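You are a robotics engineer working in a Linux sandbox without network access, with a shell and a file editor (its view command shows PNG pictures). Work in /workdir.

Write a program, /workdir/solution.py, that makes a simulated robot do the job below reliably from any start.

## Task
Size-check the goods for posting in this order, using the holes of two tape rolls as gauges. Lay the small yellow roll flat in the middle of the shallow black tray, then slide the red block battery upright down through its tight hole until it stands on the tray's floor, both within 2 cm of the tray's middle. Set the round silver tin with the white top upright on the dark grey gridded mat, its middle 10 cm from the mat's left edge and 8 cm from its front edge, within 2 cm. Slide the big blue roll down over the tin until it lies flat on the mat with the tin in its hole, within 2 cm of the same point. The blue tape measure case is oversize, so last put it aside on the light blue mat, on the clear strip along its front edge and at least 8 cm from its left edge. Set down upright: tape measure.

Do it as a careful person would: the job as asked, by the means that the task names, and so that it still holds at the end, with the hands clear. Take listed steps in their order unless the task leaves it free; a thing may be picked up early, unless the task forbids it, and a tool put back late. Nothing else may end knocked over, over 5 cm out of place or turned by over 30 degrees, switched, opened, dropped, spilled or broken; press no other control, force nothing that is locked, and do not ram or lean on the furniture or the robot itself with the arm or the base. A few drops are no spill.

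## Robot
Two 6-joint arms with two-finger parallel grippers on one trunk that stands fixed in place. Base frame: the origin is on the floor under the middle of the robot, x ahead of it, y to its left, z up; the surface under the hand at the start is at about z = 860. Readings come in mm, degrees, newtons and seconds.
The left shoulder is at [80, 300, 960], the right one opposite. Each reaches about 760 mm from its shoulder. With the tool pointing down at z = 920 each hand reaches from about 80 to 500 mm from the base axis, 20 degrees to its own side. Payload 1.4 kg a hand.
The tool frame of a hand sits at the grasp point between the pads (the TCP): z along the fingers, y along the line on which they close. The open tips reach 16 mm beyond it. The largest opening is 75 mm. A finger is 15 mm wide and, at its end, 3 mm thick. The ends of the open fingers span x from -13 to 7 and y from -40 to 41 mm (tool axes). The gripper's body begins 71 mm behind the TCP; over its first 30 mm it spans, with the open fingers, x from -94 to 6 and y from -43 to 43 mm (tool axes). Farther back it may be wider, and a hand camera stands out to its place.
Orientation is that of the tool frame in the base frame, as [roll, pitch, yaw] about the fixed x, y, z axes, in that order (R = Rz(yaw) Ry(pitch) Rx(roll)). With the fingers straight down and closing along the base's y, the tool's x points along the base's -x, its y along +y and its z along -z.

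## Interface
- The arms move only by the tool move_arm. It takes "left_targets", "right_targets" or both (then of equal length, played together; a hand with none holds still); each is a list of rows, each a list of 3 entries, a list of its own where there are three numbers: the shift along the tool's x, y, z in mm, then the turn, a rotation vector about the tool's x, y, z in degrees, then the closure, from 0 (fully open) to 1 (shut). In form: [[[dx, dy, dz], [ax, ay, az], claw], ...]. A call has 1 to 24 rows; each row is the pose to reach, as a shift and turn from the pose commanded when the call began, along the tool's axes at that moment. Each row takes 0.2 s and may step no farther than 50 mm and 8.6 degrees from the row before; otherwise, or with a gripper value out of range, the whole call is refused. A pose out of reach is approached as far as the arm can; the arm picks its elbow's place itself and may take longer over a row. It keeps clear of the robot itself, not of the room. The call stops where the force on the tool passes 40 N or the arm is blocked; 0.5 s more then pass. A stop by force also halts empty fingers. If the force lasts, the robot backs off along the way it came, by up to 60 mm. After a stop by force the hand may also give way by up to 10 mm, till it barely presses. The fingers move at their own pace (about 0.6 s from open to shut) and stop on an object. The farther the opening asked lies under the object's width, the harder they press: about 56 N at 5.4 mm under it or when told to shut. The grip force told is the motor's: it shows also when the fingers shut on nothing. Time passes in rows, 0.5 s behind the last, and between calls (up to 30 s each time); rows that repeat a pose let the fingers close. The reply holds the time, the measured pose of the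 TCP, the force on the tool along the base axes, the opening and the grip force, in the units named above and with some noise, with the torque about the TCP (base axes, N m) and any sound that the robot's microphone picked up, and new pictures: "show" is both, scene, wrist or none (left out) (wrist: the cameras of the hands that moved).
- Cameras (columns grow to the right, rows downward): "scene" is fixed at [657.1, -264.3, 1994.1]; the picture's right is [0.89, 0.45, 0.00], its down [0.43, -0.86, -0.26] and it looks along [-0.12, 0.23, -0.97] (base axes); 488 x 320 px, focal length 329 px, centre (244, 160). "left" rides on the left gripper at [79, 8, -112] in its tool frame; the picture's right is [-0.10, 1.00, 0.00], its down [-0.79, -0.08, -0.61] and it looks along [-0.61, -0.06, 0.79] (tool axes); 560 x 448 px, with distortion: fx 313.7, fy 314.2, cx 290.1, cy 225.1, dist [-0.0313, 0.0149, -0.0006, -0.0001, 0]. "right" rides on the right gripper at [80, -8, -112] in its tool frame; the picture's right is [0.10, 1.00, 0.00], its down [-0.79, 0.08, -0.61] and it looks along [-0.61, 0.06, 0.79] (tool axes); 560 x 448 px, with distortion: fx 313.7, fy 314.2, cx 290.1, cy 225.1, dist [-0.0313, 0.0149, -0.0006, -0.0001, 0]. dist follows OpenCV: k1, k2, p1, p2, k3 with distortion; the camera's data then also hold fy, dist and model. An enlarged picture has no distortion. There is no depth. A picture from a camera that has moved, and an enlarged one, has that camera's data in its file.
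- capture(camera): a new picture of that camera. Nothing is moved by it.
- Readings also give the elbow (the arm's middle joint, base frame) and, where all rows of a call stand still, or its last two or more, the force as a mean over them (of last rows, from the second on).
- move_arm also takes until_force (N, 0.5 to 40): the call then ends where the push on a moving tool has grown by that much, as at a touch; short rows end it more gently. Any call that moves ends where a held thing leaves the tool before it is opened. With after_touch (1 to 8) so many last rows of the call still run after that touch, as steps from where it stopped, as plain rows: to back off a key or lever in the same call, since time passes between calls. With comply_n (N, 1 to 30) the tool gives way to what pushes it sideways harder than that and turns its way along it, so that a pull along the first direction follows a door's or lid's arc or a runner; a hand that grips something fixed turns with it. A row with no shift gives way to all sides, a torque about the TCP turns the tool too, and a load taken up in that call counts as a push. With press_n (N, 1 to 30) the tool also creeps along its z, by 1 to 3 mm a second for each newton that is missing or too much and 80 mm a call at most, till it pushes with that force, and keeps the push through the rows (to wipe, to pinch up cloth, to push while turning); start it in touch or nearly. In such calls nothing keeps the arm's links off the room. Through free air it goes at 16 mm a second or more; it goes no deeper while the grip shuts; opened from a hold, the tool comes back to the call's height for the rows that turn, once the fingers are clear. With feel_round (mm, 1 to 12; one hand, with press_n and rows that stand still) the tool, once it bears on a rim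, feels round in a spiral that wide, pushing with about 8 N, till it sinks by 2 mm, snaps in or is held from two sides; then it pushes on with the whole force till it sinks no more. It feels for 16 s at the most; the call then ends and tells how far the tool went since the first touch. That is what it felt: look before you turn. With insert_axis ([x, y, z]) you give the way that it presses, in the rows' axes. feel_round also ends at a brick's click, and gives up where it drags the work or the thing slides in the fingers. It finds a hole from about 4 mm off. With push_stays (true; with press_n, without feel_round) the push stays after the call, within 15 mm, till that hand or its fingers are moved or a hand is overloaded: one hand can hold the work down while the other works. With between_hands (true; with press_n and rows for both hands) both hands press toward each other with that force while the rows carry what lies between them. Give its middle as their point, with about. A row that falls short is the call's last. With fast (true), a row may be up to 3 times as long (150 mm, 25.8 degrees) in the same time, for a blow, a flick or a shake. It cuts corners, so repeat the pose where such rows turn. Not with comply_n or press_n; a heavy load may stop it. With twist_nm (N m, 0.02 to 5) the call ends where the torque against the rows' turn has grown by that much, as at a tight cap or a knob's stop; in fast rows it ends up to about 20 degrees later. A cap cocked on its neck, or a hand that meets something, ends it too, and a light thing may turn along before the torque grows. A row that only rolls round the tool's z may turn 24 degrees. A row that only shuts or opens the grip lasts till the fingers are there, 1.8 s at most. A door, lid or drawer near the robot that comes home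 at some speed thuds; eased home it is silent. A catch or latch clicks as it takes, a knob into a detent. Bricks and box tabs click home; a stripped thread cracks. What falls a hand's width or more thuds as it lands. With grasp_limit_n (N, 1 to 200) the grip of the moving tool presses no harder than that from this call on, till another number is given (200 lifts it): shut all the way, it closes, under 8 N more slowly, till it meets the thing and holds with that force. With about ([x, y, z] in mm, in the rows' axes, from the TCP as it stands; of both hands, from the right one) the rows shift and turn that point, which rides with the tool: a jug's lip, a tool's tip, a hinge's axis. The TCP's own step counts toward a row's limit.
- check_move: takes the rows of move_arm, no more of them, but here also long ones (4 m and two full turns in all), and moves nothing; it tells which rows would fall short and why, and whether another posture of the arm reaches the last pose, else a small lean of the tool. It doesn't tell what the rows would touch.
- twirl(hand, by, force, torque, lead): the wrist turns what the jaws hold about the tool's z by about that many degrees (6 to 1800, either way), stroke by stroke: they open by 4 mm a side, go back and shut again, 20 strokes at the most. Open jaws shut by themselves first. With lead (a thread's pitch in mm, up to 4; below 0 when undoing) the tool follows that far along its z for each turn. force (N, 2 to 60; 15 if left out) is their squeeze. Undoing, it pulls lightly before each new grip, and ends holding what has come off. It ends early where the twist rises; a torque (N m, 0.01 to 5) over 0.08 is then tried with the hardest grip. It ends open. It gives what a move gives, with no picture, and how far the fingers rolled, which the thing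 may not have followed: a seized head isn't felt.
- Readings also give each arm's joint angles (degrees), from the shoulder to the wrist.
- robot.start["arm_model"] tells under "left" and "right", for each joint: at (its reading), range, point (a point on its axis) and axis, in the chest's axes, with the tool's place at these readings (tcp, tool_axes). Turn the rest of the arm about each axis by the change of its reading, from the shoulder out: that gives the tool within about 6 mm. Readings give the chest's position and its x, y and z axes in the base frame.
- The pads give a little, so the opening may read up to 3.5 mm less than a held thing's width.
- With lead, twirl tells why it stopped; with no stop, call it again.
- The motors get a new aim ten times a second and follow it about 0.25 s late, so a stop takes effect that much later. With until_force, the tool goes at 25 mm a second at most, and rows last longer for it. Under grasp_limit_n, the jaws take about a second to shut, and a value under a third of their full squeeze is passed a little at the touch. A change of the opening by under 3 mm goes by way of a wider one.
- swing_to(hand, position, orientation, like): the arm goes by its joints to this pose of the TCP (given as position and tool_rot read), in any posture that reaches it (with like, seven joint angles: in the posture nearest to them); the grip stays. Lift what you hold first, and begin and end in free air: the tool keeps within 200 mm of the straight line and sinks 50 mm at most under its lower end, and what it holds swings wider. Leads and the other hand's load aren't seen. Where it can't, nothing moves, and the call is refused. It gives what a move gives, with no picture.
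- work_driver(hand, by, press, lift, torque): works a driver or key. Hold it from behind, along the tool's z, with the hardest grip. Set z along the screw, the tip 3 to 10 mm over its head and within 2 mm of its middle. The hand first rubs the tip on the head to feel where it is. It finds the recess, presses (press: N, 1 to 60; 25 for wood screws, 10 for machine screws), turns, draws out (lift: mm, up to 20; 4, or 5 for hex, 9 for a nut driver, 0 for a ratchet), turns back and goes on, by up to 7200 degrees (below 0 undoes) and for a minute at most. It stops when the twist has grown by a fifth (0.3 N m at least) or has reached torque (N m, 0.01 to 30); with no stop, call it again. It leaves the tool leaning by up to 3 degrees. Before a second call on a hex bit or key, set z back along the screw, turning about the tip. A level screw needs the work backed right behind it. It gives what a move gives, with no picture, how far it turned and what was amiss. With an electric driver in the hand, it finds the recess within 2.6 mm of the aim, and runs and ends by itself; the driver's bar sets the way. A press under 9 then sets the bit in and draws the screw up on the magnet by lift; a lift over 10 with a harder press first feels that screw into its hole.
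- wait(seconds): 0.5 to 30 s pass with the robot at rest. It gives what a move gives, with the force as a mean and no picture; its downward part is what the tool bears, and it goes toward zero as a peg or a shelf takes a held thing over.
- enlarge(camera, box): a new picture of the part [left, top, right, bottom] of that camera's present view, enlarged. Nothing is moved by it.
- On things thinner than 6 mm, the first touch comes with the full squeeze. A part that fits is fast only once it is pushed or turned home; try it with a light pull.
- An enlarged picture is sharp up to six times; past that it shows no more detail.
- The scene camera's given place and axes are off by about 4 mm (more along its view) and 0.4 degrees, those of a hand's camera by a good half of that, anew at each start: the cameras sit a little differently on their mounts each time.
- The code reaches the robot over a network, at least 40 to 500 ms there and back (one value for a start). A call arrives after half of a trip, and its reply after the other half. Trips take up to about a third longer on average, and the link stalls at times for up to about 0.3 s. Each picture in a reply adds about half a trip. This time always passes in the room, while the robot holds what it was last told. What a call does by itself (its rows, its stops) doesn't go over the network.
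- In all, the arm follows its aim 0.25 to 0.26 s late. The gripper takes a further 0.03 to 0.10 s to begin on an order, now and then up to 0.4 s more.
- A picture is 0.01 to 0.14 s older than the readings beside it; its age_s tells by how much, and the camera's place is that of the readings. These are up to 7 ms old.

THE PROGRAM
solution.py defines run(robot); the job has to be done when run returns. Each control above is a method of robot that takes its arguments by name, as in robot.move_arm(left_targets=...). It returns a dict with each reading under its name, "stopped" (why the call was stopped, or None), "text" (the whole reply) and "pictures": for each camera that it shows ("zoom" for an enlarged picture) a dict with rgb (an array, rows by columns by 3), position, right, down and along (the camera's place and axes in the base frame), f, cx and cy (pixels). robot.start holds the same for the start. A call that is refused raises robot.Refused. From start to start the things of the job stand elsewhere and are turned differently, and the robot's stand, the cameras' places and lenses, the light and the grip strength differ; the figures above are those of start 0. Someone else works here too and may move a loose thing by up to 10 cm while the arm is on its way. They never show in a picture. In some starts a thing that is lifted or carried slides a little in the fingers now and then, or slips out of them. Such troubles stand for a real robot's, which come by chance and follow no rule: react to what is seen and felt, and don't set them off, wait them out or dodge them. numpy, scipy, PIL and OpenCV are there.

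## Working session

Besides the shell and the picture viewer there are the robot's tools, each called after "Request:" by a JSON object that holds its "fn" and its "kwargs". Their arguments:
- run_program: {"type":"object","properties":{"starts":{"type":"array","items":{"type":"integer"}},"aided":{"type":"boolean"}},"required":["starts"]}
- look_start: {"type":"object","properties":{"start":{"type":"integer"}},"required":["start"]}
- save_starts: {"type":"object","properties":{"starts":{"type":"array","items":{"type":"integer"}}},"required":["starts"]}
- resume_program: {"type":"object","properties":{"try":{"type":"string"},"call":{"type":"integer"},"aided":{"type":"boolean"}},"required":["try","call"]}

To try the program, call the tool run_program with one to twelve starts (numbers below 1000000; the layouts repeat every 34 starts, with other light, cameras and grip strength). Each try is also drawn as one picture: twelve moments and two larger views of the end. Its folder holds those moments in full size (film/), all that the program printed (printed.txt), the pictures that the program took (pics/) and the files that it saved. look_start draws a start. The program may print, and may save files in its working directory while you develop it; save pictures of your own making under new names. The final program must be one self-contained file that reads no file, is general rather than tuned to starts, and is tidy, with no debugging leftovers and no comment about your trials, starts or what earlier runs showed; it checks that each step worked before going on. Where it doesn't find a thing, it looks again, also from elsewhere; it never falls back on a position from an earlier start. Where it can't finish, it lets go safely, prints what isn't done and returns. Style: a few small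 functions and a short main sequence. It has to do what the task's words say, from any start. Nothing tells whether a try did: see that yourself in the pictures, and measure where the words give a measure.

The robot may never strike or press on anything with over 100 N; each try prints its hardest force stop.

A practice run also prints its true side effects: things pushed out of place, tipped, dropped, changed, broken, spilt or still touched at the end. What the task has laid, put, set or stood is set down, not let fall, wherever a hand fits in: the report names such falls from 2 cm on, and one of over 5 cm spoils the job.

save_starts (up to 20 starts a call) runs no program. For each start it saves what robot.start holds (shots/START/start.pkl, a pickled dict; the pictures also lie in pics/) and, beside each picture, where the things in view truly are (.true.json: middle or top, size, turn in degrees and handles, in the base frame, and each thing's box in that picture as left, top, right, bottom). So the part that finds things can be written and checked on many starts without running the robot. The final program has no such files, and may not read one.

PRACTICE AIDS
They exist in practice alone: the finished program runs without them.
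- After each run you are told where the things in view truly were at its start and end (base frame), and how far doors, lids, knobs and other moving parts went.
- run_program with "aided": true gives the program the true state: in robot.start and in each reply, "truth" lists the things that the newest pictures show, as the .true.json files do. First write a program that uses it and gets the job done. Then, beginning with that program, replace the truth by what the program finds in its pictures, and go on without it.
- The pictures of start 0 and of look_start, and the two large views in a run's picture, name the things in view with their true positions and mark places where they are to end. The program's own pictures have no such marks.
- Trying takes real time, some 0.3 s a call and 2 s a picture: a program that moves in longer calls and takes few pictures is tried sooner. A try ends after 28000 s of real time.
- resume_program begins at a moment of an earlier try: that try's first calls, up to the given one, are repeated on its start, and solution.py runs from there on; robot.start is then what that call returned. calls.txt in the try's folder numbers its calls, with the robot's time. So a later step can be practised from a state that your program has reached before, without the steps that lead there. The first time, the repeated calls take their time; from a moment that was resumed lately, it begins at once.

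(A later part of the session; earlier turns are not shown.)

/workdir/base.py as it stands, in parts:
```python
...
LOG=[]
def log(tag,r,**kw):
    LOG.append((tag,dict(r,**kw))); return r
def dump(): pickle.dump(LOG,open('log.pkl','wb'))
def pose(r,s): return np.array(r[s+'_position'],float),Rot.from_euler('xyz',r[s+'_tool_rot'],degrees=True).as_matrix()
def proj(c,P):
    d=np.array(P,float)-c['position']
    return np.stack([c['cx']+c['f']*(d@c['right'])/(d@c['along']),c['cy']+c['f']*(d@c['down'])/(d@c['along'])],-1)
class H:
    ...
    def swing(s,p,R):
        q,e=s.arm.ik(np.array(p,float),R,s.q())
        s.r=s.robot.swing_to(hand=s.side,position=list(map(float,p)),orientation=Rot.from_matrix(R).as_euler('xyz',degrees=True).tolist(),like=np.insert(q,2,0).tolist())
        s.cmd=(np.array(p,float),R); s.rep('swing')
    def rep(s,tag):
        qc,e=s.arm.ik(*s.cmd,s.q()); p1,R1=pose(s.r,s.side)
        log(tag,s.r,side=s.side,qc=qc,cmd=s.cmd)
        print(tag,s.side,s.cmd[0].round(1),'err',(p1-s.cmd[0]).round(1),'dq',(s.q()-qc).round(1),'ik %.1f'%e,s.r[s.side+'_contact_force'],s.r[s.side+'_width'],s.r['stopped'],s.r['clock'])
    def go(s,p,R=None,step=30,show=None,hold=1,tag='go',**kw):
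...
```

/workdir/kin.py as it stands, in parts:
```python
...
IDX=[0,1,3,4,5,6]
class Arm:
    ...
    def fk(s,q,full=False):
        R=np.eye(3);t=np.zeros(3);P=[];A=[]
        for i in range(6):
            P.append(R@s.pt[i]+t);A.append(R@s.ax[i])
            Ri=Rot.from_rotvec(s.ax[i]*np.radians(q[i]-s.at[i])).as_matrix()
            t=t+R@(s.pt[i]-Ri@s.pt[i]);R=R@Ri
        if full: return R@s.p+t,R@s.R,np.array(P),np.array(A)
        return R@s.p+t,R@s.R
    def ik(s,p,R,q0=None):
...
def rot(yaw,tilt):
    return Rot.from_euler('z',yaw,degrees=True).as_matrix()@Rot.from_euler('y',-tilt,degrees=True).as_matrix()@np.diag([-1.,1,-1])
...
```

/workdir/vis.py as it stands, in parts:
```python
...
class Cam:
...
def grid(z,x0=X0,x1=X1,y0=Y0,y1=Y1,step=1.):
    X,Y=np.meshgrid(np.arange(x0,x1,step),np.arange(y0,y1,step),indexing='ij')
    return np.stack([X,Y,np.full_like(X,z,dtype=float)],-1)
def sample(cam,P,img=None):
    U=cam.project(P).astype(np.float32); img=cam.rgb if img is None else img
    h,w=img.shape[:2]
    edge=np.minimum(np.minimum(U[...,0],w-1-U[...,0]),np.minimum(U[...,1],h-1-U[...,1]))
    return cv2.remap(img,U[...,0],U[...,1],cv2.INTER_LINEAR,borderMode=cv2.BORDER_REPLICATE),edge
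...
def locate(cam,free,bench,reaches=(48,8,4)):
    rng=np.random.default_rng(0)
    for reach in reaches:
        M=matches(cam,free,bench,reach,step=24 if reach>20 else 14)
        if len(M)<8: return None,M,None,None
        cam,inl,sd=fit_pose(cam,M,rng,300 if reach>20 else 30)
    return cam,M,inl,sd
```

View /workdir/v/b.png

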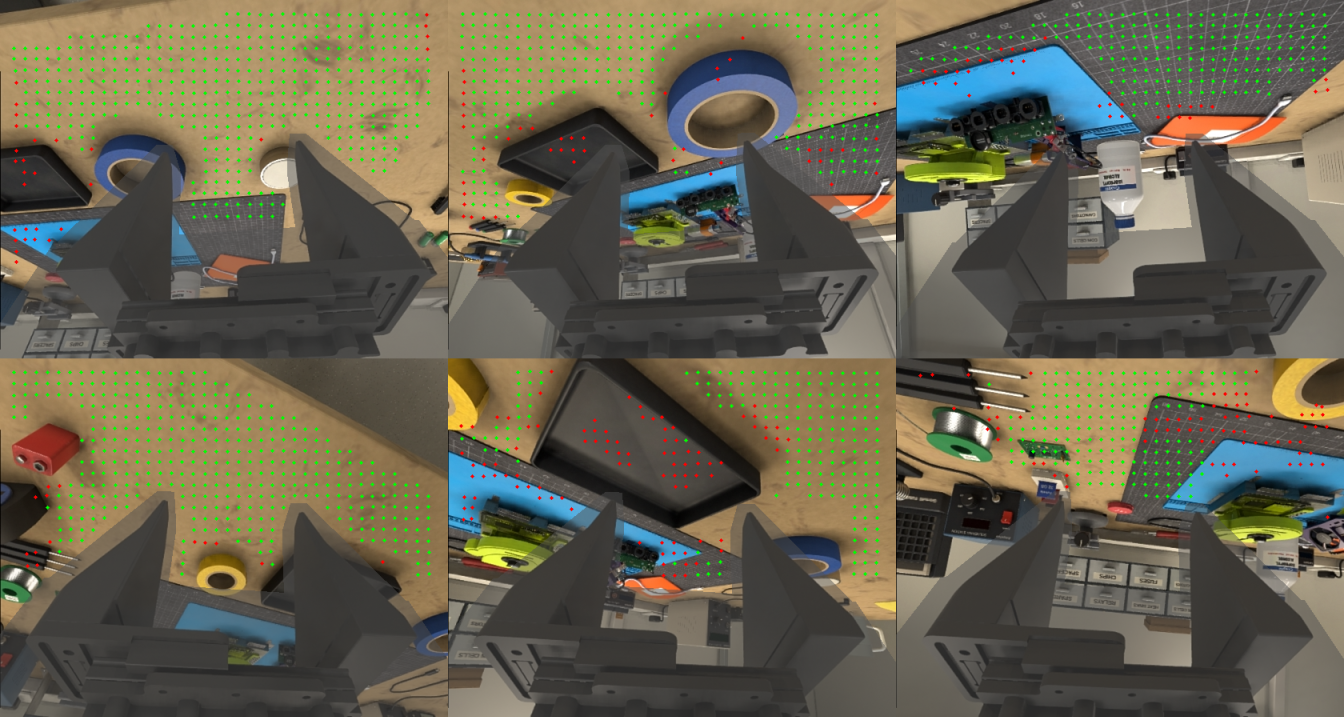

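```bash
cd /workdir; cat > an2.py <<'E'
import pickle
from kin import *
np.set_printoptions(suppress=True,precision=1,linewidth=170)
res=pickle.load(open('res1.pkl','rb'))
for st in(0,5,6):
    S=pickle.load(open(f'runs/005_start{st}/log.pkl','rb'))[0][1]
    A={s:Arm(S,s) for s in('left','right')}
    for mode in('off','off+mount','off+mount+play'):
        def f(x,pr=True):
            out=[]
            for k,s in enumerate(('left','right')):
                y=x[3+18*k:21+18*k]
                for q,qc,p,R,pt,Rt,n in res[(st,s)]:
                    dq=y[:6]+(y[12:]*np.tanh((qc-q)/.2) if 'play' in mode else 0)
                    p0,R0=A[s].fk(q); p1,R1=A[s].fk(q+dq)
                    D=R1@R0.T; pm=p+p1-p0; Rm=D@R
                    if 'mount' in mode:
                        pm=pm+Rm@y[6:9]; Rm=Rm@Rot.from_rotvec(np.radians(y[9:12])).as_matrix()
                    Z=Rot.from_euler('z',x[2],degrees=True).as_matrix()
                    pm=Z@(pm-[550,0,0])+[550+x[0],x[1],0]; Rm=Z@Rm
                    out.append(np.r_[pt-pm,3*np.degrees(Rot.from_matrix(Rt@Rm.T).as_rotvec())])
            out=np.array(out)
            if not pr: return out
            return np.r_[out.ravel(),x/np.r_[10,10,.5,np.tile(np.r_[[3]*6,[2]*3,[.3]*3,[.3]*6],2)]*.7]
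        x=least_squares(f,np.zeros(39)).x; o=f(x,False)
        print(st,mode,'rms',np.sqrt((o**2).mean(0)).round(2)/[1,1,1,3,3,3],'map',x[:3])
        for k in(0,1): print('    ',x[3+18*k:9+18*k],x[9+18*k:15+18*k],x[15+18*k:21+18*k].round(2).tolist())
E
python3 an2.py
```

```text
0 off rms [0.8 1.1 0.7 0.3 0.3 0.2] map [-7.  20.5  1.4]
     [ 1.1  0.7 -1.6 -1.  -0.8 -1.6] [ 0. -0. -0. -0.  0.  0.] [-0.0, 0.0, -0.0, -0.0, -0.0, 0.0]
     [-0.9  0.2  0.2 -0.2  1.1 -2.6] [0. 0. 0. 0. 0. 0.] [0.0, 0.0, 0.0, 0.0, 0.0, 0.0]
0 off+mount rms [0.5 0.9 0.5 0.3 0.3 0.2] map [-6.7 18.9  1.3]
     [ 1.   0.9 -1.5 -1.2 -0.9 -1.6] [ 0.8  0.4 -2.4 -0.2 -0.1  0. ] [0.0, 0.0, 0.0, 0.0, -0.0, 0.0]
     [-0.8  0.1 -0.1  0.2  1.  -2.6] [-0.3 -0.2  2.2  0.1 -0.  -0. ] [0.0, 0.0, 0.0, 0.0, 0.0, 0.0]
0 off+mount+play rms [0.6 0.4 0.4 0.3 0.2 0.1] map [-8.4 18.3  1.2]
     [ 0.9  1.  -1.9 -1.  -0.9 -1.6] [ 0.6  0.4 -1.4 -0.1 -0.1  0. ] [-0.18, -0.02, -0.04, -0.11, -0.11, 0.01]
     [-0.8  0.3 -0.7  0.5  0.9 -2.7] [-0.8 -0.2  3.5  0.2 -0.  -0. ] [-0.22, 0.01, 0.03, -0.14, -0.14, 0.09]
5 off rms [0.9 1.4 1.3 0.4 0.4 0.2] map [-13.3  -4.4  -0.9]
     [-1.   0.7 -0.6 -1.   0.6  2.1] [-0. -0. -0.  0. -0.  0.] [-0.0, -0.0, -0.0, 0.0, -0.0, 0.0]
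     [ 0.8  0.3 -0.5 -2.   0.5  2.2] [0. 0. 0. 0. 0. 0.] [0.0, 0.0, 0.0, 0.0, 0.0, 0.0]
5 off+mount rms [0.8 1.1 1.1 0.4 0.4 0.2] map [-12.3  -2.8  -0.7]
     [-0.7  0.7 -1.  -0.4  0.8  2.1] [ 0.1  0.   1.8  0.2 -0.2 -0. ] [-0.0, -0.0, 0.0, -0.0, 0.0, 0.0]
     [ 0.6  0.6 -1.  -1.8  0.4  2.2] [ 3.3  0.3 -1.6  0.  -0.1  0. ] [0.0, 0.0, 0.0, 0.0, 0.0, 0.0]
5 off+mount+play rms [0.8 1.  1.  0.4 0.3 0.1] map [-13.7  -3.2  -0.7]
     [-0.9  0.8 -1.3 -0.3  1.   2.1] [ 0.4 -0.7  2.5  0.4 -0.1 -0. ] [-0.16, 0.01, 0.12, -0.04, 0.15, -0.01]
     [ 0.6  0.7 -1.5 -1.5  0.5  2.2] [ 3.  -0.1 -0.2  0.  -0.2  0. ] [-0.18, -0.02, -0.02, -0.16, -0.13, -0.04]
6 off rms [1.2 1.8 1.4 0.4 0.4 0.2] map [ -3.  -12.3  -1.2]
     [-2.   0.3  0.2  0.2 -2.1 -1.1] [ 0.  0. -0.  0. -0.  0.] [0.0, -0.0, -0.0, -0.0, 0.0, 0.0]
     [ 0.5  0.1 -1.  -1.4 -0.9  1.5] [0. 0. 0. 0. 0. 0.] [0.0, 0.0, 0.0, 0.0, 0.0, 0.0]
6 off+mount rms [0.7 1.4 0.8 0.4 0.3 0.2] map [ -0.7 -11.2  -1.1]
     [-1.8  0.5 -0.2  0.4 -1.9 -1. ] [ 2.4 -0.5 -0.8  0.2 -0.1  0. ] [0.0, 0.0, -0.0, -0.0, -0.0, 0.0]
     [ 0.6  0.5 -0.8 -1.9 -0.8  1.7] [ 2.3 -1.  -5.1 -0.  -0.2  0. ] [0.0, 0.0, 0.0, 0.0, 0.0, 0.0]
6 off+mount+play rms [0.6 1.  0.7 0.4 0.3 0.1] map [ -2.9 -11.6  -1.2]
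     [-1.9  0.7 -0.6  0.6 -1.8 -1.1] [ 1.7 -0.6  0.   0.3 -0.2  0. ] [-0.24, -0.07, -0.08, -0.12, -0.07, 0.05]
     [ 0.6  0.7 -1.5 -1.5 -0.7  1.7] [ 1.7 -1.1 -3.3 -0.  -0.2  0. ] [-0.21, 0.05, 0.07, -0.18, -0.11, 0.02]
```

```bash
cd /workdir
python3 - <<'E'
import pickle,numpy as np,cv2
from kin import *
W=np.full((750,1440,3),255,np.uint8)
for k,st in enumerate((0,5,6)):
    L=pickle.load(open(f'runs/005_start{st}/log.pkl','rb'))
    F=[r for t,r in L if t=='fine']
    A=Arm(L[0][1],'right')
    q=np.array([A.ik(np.array(r['right_position']),Rot.from_euler('xyz',r['right_tool_rot'],degrees=True).as_matrix(),np.array(r['right_joint angles'])[IDX])[0] for r in F]); qc=np.array([r['qc'] for r in F])
    for j in range(6):
        m=qc[:,j].mean(); sc=240/max(3,np.ptp(qc[:,j])*1.1)
        o=np.array([j*240+120,k*250+125])
        P=np.stack([(qc[:,j]-m)*sc,(q[:,j]-qc[:,j])*-80],1)+o
        cv2.line(W,(j*240,o[1]),(j*240+235,o[1]),(0,0,0),1)
        for d in(-80,80): cv2.line(W,(j*240,o[1]+d),(j*240+235,o[1]+d),(200,200,200),1)
        for a in range(3): cv2.polylines(W,[P[max(0,a*24-1):a*24+24].astype(np.int32)],False,[(255,0,0),(0,150,0),(0,0,255)][a],1)
        cv2.putText(W,'J%d span %.1f'%(j+1,240/sc),(j*240,k*250+20),0,.5,(0,0,0))
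cv2.imwrite('v/a.png',W)
E
```

```text
(no output)
```

View /workdir/v/a.png

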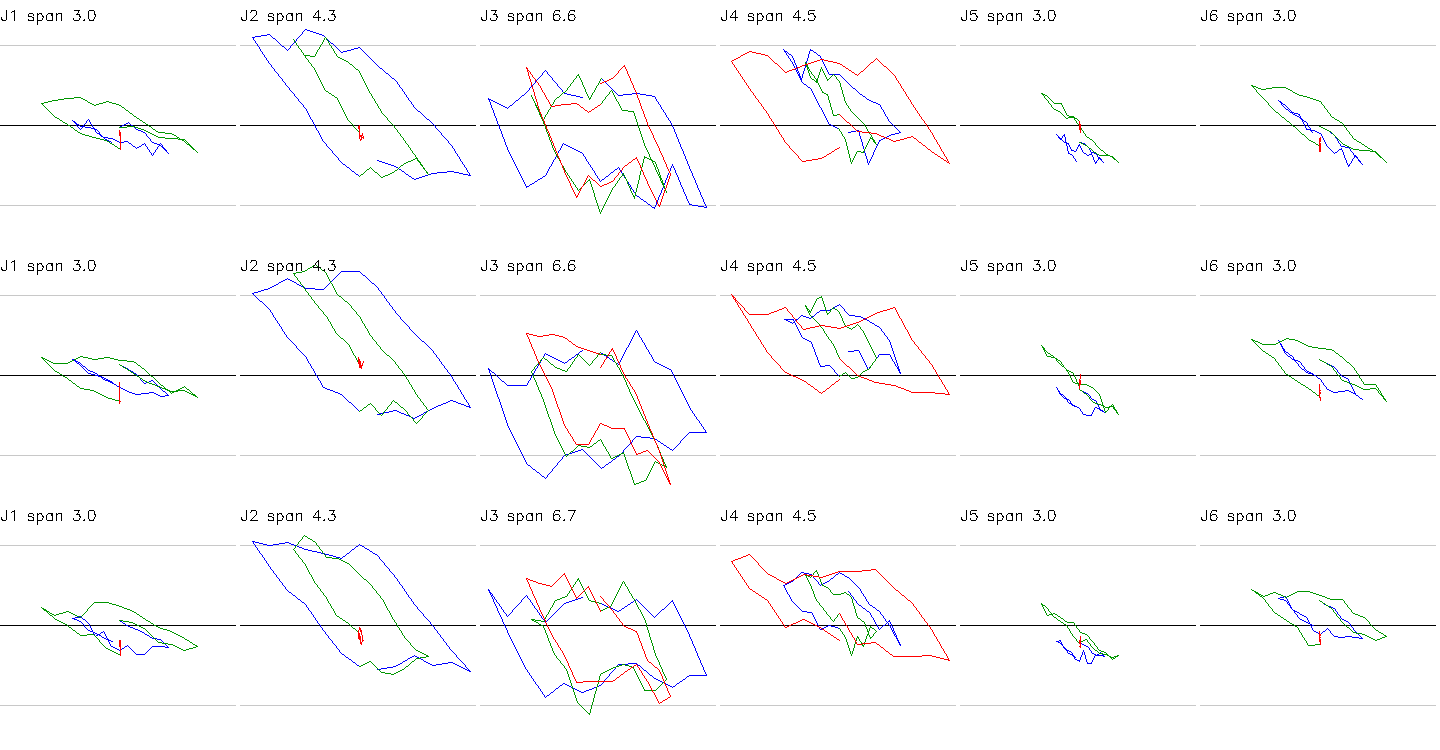

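```bash
cd /workdir; python3 - <<'E'
import pickle,numpy as np,cv2
from vis import *
L=pickle.load(open('runs/005_start0/log.pkl','rb'))
for t,r in L[:26]:
    for th in r.get('truth',[]) or []:
        if th['name']=='masking tape' and t!='tile': print(t,r.get('clock'),r.get('left_position'),th['centre'])
L=pickle.load(open('runs/004_start0/log.pkl','rb'))
Z={t:Cam(r['pictures']['zoom']) for t,r in L if t.startswith('zoom')}
out=[]
for n,c,z in[('insulating tape',(563,-143),879),('block battery',(455,-334),905.5),('alcohol pad tin',(546,361),883),('masking tape',(530,175),885),('tape measure',(543,-388),915)]:
    h=60 if n=='masking tape' else 45
    P=grid(z,c[0]-h,c[0]+h,c[1]-h,c[1]+h,h/150)[:300,:300]
    out.append(sample(Z['zoom '+n],P)[0][::-1,::-1,::-1])
W=[r['pictures']['right']['rgb'][:,:,::-1] for t,r in L[1:] if 'right' in r.get('pictures',{})][:9]
row=[cv2.resize(a,(300,300),interpolation=cv2.INTER_CUBIC) for a in(W[2][0:110,0:110],W[8][0:120,170:290],W[8][0:170,0:170],W[7][170:290,200:320],W[4][10:130,125:245])]
cv2.imwrite('v/a.png',np.vstack([np.hstack(out),np.hstack(row)]))
E
```

```text
start 0.0 [394.1, 298.5, 886.9] [532.0, 167.0, 872.0]
go 1.6 [393.2, 297.7, 992.2] [532.0, 167.0, 872.0]
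swing 3.4 [150.7, 603.5, 999.0] [532.0, 167.0, 872.0]
go 5.1 [150.7, 603.1, 998.9] [532.0, 167.0, 872.0]
swing 6.9 [150.7, 603.0, 998.9] [532.0, 167.0, 872.0]
scene None None [532.0, 167.0, 872.0]
go 12.3 [326.5, 477.1, 998.5] [532.0, 167.0, 872.0]
go 14.7 [398.0, 300.2, 999.6] [532.0, 167.0, 872.0]
go 16.5 [397.3, 201.7, 969.1] [532.0, 167.0, 872.0]
go 18.1 [460.0, 151.3, 955.6] [532.0, 167.0, 872.0]
go 20.1 [478.9, 12.0, 943.0] [540.0, 249.0, 872.0]
go 21.9 [499.4, 97.8, 957.0] [540.0, 249.0, 872.0]
go 24.4 [595.2, 249.3, 960.7] [540.0, 249.0, 872.0]
go 26.0 [657.6, 202.7, 932.6] [540.0, 249.0, 872.0]
go 28.8 [452.9, 297.6, 967.8] [540.0, 249.0, 872.0]
go 32.2 [448.4, 298.5, 971.2] [540.0, 249.0, 872.0]
go 34.8 [452.0, 397.8, 968.9] [540.0, 249.0, 872.0]
go 37.2 [420.0, 199.8, 969.3] [540.0, 249.0, 872.0]
```

View /workdir/v/a.png

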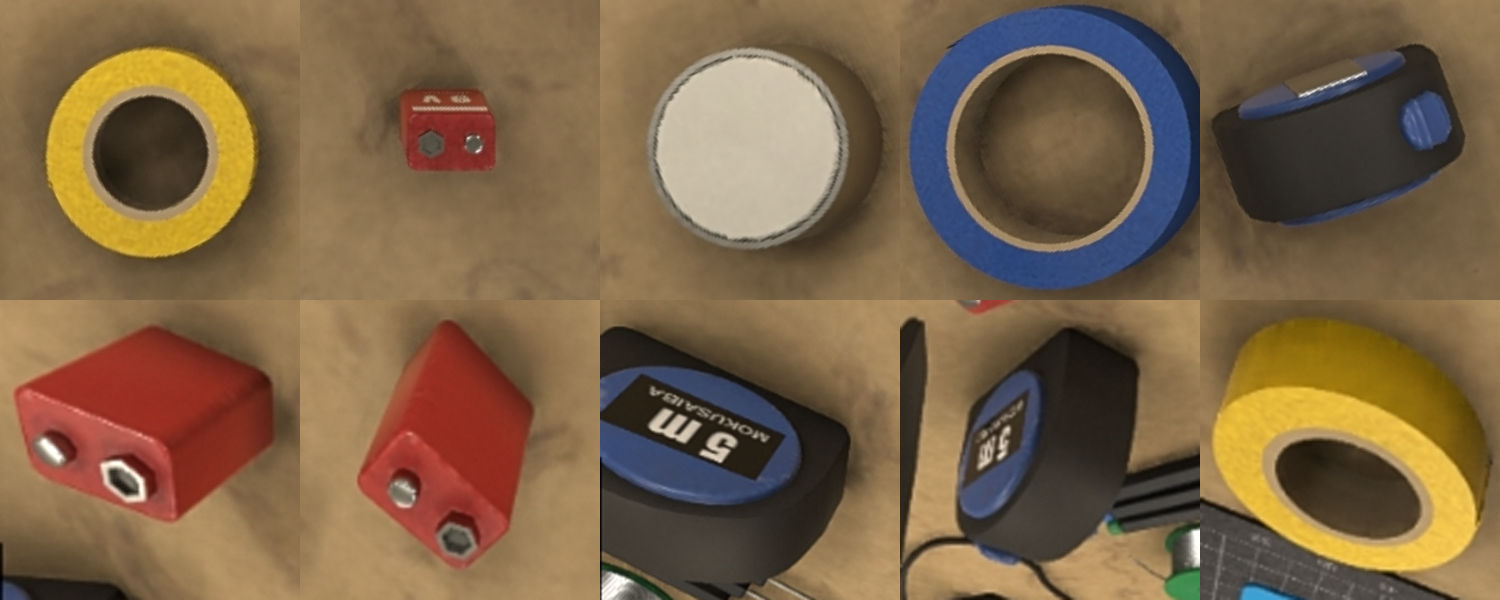

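```bash
cd /workdir
sed -i 's/^        print(tag,s.side,s.cmd/        0 and print(tag,s.side,s.cmd/' base.py
cat > exp3.py <<'E'
def run(robot):
    log('start',robot.start)
    l,r=[H(robot,s) for s in('left','right')]
    for h in (l,r): h.go(h.cmd[0]+[0,0,110],rot(0,0))
    r.swing([520,-100,1010],rot(0,45))
    l.swing([420,110,1040],rot(-80,30))
    def shots():
        log('pic',robot.capture(camera='left'),rr=robot.wait(seconds=.5))
    shots()
    l.swing([450,130,1090],rot(-75,25)); shots()
    l.swing([380,60,1050],rot(-80,25)); shots()
    c=robot.capture(camera='scene')['pictures']['scene']
    l.swing([300,400,1050],rot(0,25))
    u=proj(c,[440,-100,1050]); log('top',robot.enlarge(camera='scene',box=[u[0]-55,u[1]-40,u[0]+55,u[1]+40]),rr=robot.wait(seconds=.5))
    dump()
E
cat base.py exp3.py > solution.py
```

```text
(no output)
```

Request:
{"fn": "run_program", "kwargs": {"starts": [3]}}

```text
start 3: the program crashed; ended at 8 s after 7 calls; force stops 0; side effects: none; picture: runs/006_start3/film.png
truly, at the start (base frame, mm): insulating tape middle [477.0, -185.0, 869.0], turned 169.0 degrees; antistatic tray top [480.0, -60.0, 863.0], turned -90.0 degrees; block battery middle [547.0, -257.0, 884.0], turned -108.0 degrees; alcohol pad tin middle [512.0, 290.0, 871.0], turned 0.0 degrees; gridded bench mat middle [794.0, 13.0, 861.0], turned -90.0 degrees; masking tape middle [473.0, 139.0, 872.0], turned 4.0 degrees; tape measure middle [485.0, -457.0, 893.0], turned 47.0 degrees; blue mat front top [627.0, -75.0, 864.0], turned -90.0 degrees; fine screwdriver middle [571.0, -426.0, 865.0], turned 92.0 degrees; fine screwdriver middle [588.0, -430.0, 865.0], turned 90.0 degrees; supply lead plug middle [638.0, 350.0, 863.0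], turned -90.0 degrees; antistatic tray middle [480.0, -60.0, 871.0], turned -90.0 degrees; fine screwdriver middle [605.0, -434.0, 865.0], turned 88.0 degrees; solder reel middle [642.0, -455.0, 873.0], turned -90.0 degrees; green test board middle [685.0, -385.0, 865.0], turned -86.0 degrees; antistatic brush middle [590.0, 570.0, 868.0], turned 0.0 degrees
truly, at the end (base frame, mm): insulating tape middle [477.0, -185.0, 869.0], turned 169.0 degrees; antistatic tray top [480.0, -60.0, 863.0], turned -90.0 degrees; block battery middle [547.0, -257.0, 884.0], turned -108.0 degrees; gridded bench mat middle [794.0, 13.0, 861.0], turned -90.0 degrees; masking tape middle [473.0, 139.0, 872.0], turned 4.0 degrees; tape measure middle [485.0, -457.0, 893.0], turned 47.0 degrees; blue mat front top [627.0, -75.0, 864.0], turned -90.0 degrees; antistatic tray middle [480.0, -60.0, 871.0], turned -90.0 degrees; card loader board middle [690.0, -113.0, 882.0], turned -88.0 degrees; disc hub middle [720.0, -103.0, 919.0], turned to -0.0 degrees (shut 0.0, open 360.0); four-port controller board middle [676.0, 26.0, 882.0], turned -90.0 degrees; printed drive tray middle [730.0, -105.0, 897.0], turned -90.0 degrees; perforated steel shield middle [723.0, -90.0, 871.0], turned -90.0 degrees; reset lever middle [670.0, 79.0, 894.0], turned to -0.0 degrees (shut 0.0, open 22.0); silicone soldering mat middle [714.0, -47.0, 864.0], turned -89.0 degrees; fan push switch middle [730.0, 59.0, 903.0], slid to -0.0 (shut 0.0, open 3.0)
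truly, parts that move: disc hub turns from 0 (shut) to 360 (open) degrees: -0 at the start, -0 to -0 on the way, -0 at the end; reset lever turns from 0 (shut) to 22 (open) degrees: -0 at the start, -0 to -0 on the way, -0 at the end; fan push switch slides from 0 (shut) to 3 (open) mm: -0 at the start, -0 to -0 on the way, -0 at the end
Traceback (most recent call last):
  File "solution.py", line 86, in run
    l.swing([450,130,1090],rot(-75,25)); shots()
    ~~~~~~~^^^^^^^^^^^^^^^^^^^^^^^^^^^^
  File "solution.py", line 49, in swing
    s.r=s.robot.swing_to(hand=s.side,position=list(map(float,p)),orientation=Rot.from_matrix(R).as_euler('xyz',degrees=True).tolist(),like=np.insert(q,2,0).tolist())
        ~~~~~~~~~~~~~~~~^^^^^^^^^^^^^^^^^^^^^^^^^^^^^^^^^^^^^^^^^^^^^^^^^^^^^^^^^^^^^^^^^^^^^^^^^^^^^^^^^^^^^^^^^^^^^^^^^^^^^^^^^^^^^^^^^^^^^^^^^^^^^^^^^^^^^^^^^^^^^
Refused: it found no way there; nothing moved
```

```bash
cd /workdir; ls runs/006_start3/pics/*.png; f=$(ls runs/006_start3/pics/*left.png | tail -1); python3 -c "
import cv2
im=cv2.imread('$f')[::-1,::-1]
im=(255*(im/255.)**.6).astype('uint8')
cv2.imwrite('v/a.png',cv2.resize(im,None,fx=1.6,fy=1.6,interpolation=cv2.INTER_CUBIC))"
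```

```text
runs/006_start3/pics/000_left.png
runs/006_start3/pics/000_right.png
runs/006_start3/pics/000_scene.png
runs/006_start3/pics/006_left.png
```

View /workdir/v/a.png

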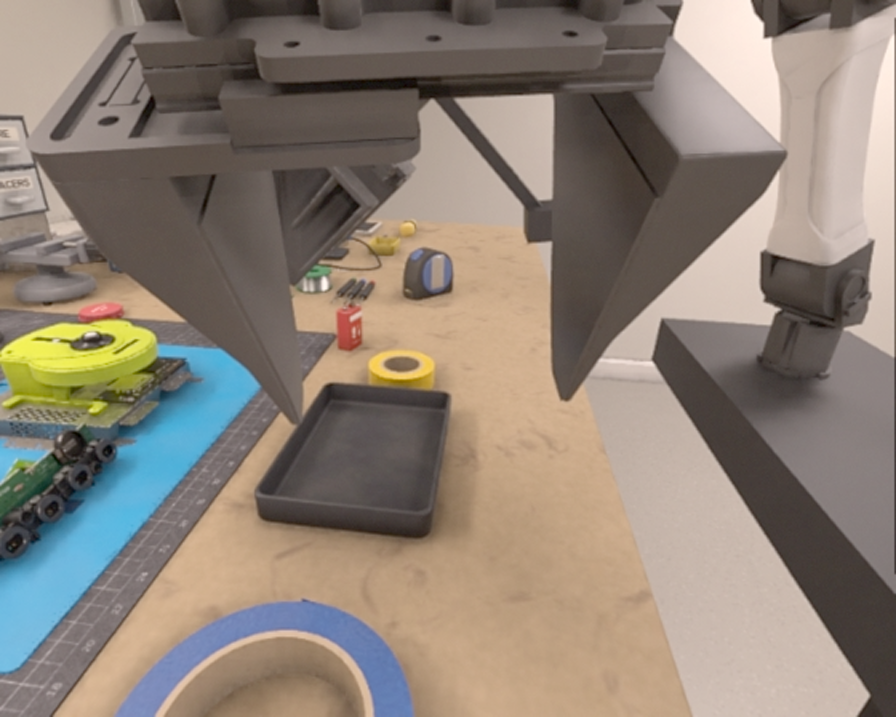

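```bash
cd /workdir; cat > exp3.py <<'E'
def run(robot):
    log('start',robot.start)
    l,r=[H(robot,s) for s in('left','right')]
    for h in (l,r): h.go(h.cmd[0]+[0,0,110],rot(0,0))
    r.swing([520,-130,940],rot(10,45))
    l.swing([450,110,1060],rot(-75,35))
    log('pic',robot.capture(camera='left'),rr=robot.wait(seconds=.5))
    c=LOG[-1][1]['pictures']['left']
    u=proj(c,[460,-135,960]); log('pic',robot.enlarge(camera='left',box=[u[0]-130,max(0,u[1]-100),u[0]+130,u[1]+100]),rr=robot.wait(seconds=.5))
    r.go([500,-130,980],rot(10,15))
    u=proj(c,[480,-135,1000]); log('pic',robot.enlarge(camera='left',box=[u[0]-130,max(0,u[1]-100),u[0]+130,u[1]+100]),rr=robot.wait(seconds=.5))
    dump()
E
cat base.py exp3.py > solution.py
```

```text
(no output)
```

Request:
{"fn": "run_program", "kwargs": {"starts": [3], "aided": true}}

```text
start 3: the program ran to its end; ended at 13 s after 11 calls; force stops 0; side effects: none; picture: runs/007_start3/film.png
truly, at the start (base frame, mm): insulating tape middle [477.0, -185.0, 869.0], turned 169.0 degrees; antistatic tray top [480.0, -60.0, 863.0], turned -90.0 degrees; block battery middle [547.0, -257.0, 884.0], turned -108.0 degrees; alcohol pad tin middle [512.0, 290.0, 871.0], turned 0.0 degrees; gridded bench mat middle [794.0, 13.0, 861.0], turned -90.0 degrees; masking tape middle [473.0, 139.0, 872.0], turned 4.0 degrees; tape measure middle [485.0, -457.0, 893.0], turned 47.0 degrees; blue mat front top [627.0, -75.0, 864.0], turned -90.0 degrees; fine screwdriver middle [571.0, -426.0, 865.0], turned 92.0 degrees; fine screwdriver middle [588.0, -430.0, 865.0], turned 90.0 degrees; supply lead plug middle [638.0, 350.0, 863.0], turned -90.0 degrees; antistatic tray middle [480.0, -60.0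, 871.0], turned -90.0 degrees; fine screwdriver middle [605.0, -434.0, 865.0], turned 88.0 degrees; solder reel middle [642.0, -455.0, 873.0], turned -90.0 degrees; green test board middle [685.0, -385.0, 865.0], turned -86.0 degrees; antistatic brush middle [590.0, 570.0, 868.0], turned 0.0 degrees
truly, at the end (base frame, mm): insulating tape middle [477.0, -185.0, 869.0], turned 169.0 degrees; antistatic tray top [480.0, -60.0, 863.0], turned -90.0 degrees; block battery middle [547.0, -257.0, 884.0], turned -108.0 degrees; gridded bench mat middle [794.0, 13.0, 861.0], turned -90.0 degrees; masking tape middle [473.0, 139.0, 872.0], turned 4.0 degrees; tape measure middle [485.0, -457.0, 893.0], turned 47.0 degrees; blue mat front top [627.0, -75.0, 864.0], turned -90.0 degrees; antistatic tray middle [480.0, -60.0, 871.0], turned -90.0 degrees; card loader board middle [690.0, -113.0, 882.0], turned -88.0 degrees; disc hub middle [720.0, -103.0, 919.0], turned to -0.0 degrees (shut 0.0, open 360.0); four-port controller board middle [676.0, 26.0, 882.0], turned -90.0 degrees; printed drive tray middle [730.0, -105.0, 897.0], turned -90.0 degrees; perforated steel shield middle [723.0, -90.0, 871.0], turned -90.0 degrees; lens sled middle [756.0, -104.0, 912.0], slid to 0.0 (shut 0.0, open 11.0); silicone soldering mat middle [714.0, -47.0, 864.0], turned -89.0 degrees; reset lever middle [670.0, 79.0, 894.0], turned to -0.0 degrees (shut 0.0, open 22.0)
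truly, parts that move: disc hub turns from 0 (shut) to 360 (open) degrees: -0 at the start, -0 to -0 on the way, -0 at the end; reset lever turns from 0 (shut) to 22 (open) degrees: -0 at the start, -0 to -0 on the way, -0 at the end; lens sled slides from 0 (shut) to 11 (open) mm: 0 at the start, 0 to 0 on the way, 0 at the end
```

```bash
cd /workdir; python3 - <<'E'
import pickle
from vis import *
L=pickle.load(open('runs/007_start3/log.pkl','rb'))
out=[]
for t,r in L:
    if t=='pic' and 'zoom' in r['pictures']:
        c=Cam(r['pictures']['zoom']); rr=r['rr']
        p=np.array(rr['right_position']); R=Rot.from_euler('xyz',rr['right_tool_rot'],degrees=True).as_matrix()
        X,Z=np.meshgrid(np.arange(-110,120,1/3),np.arange(-160,45,1/3))
        im=sample(c,np.stack([X,0*X+37.5*(len(out)==1),Z],-1)@R.T+p)[0]
        im=(255*(im/255.)**.55).astype('uint8')[:,:,::-1].copy()
        for x in range(-100,120,20): cv2.line(im,((x+110)*3,0),((x+110)*3,8),(0,0,255)); cv2.putText(im,str(x),((x+110)*3-10,20),0,.35,(0,0,255))
        for z in range(-140,45,20): cv2.line(im,(0,(z+160)*3),(8,(z+160)*3),(0,0,255)); cv2.putText(im,str(z),(10,(z+160)*3+3),0,.35,(0,0,255))
        for x,z in((0,0),(80,-112),(7,16),(-13,16)): cv2.circle(im,((x+110)*3,(z+160)*3),3,(0,255,0),-1)
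        out.append(im)
cv2.imwrite('v/a.png',np.hstack(out))
E
```

```text
(no output)
```

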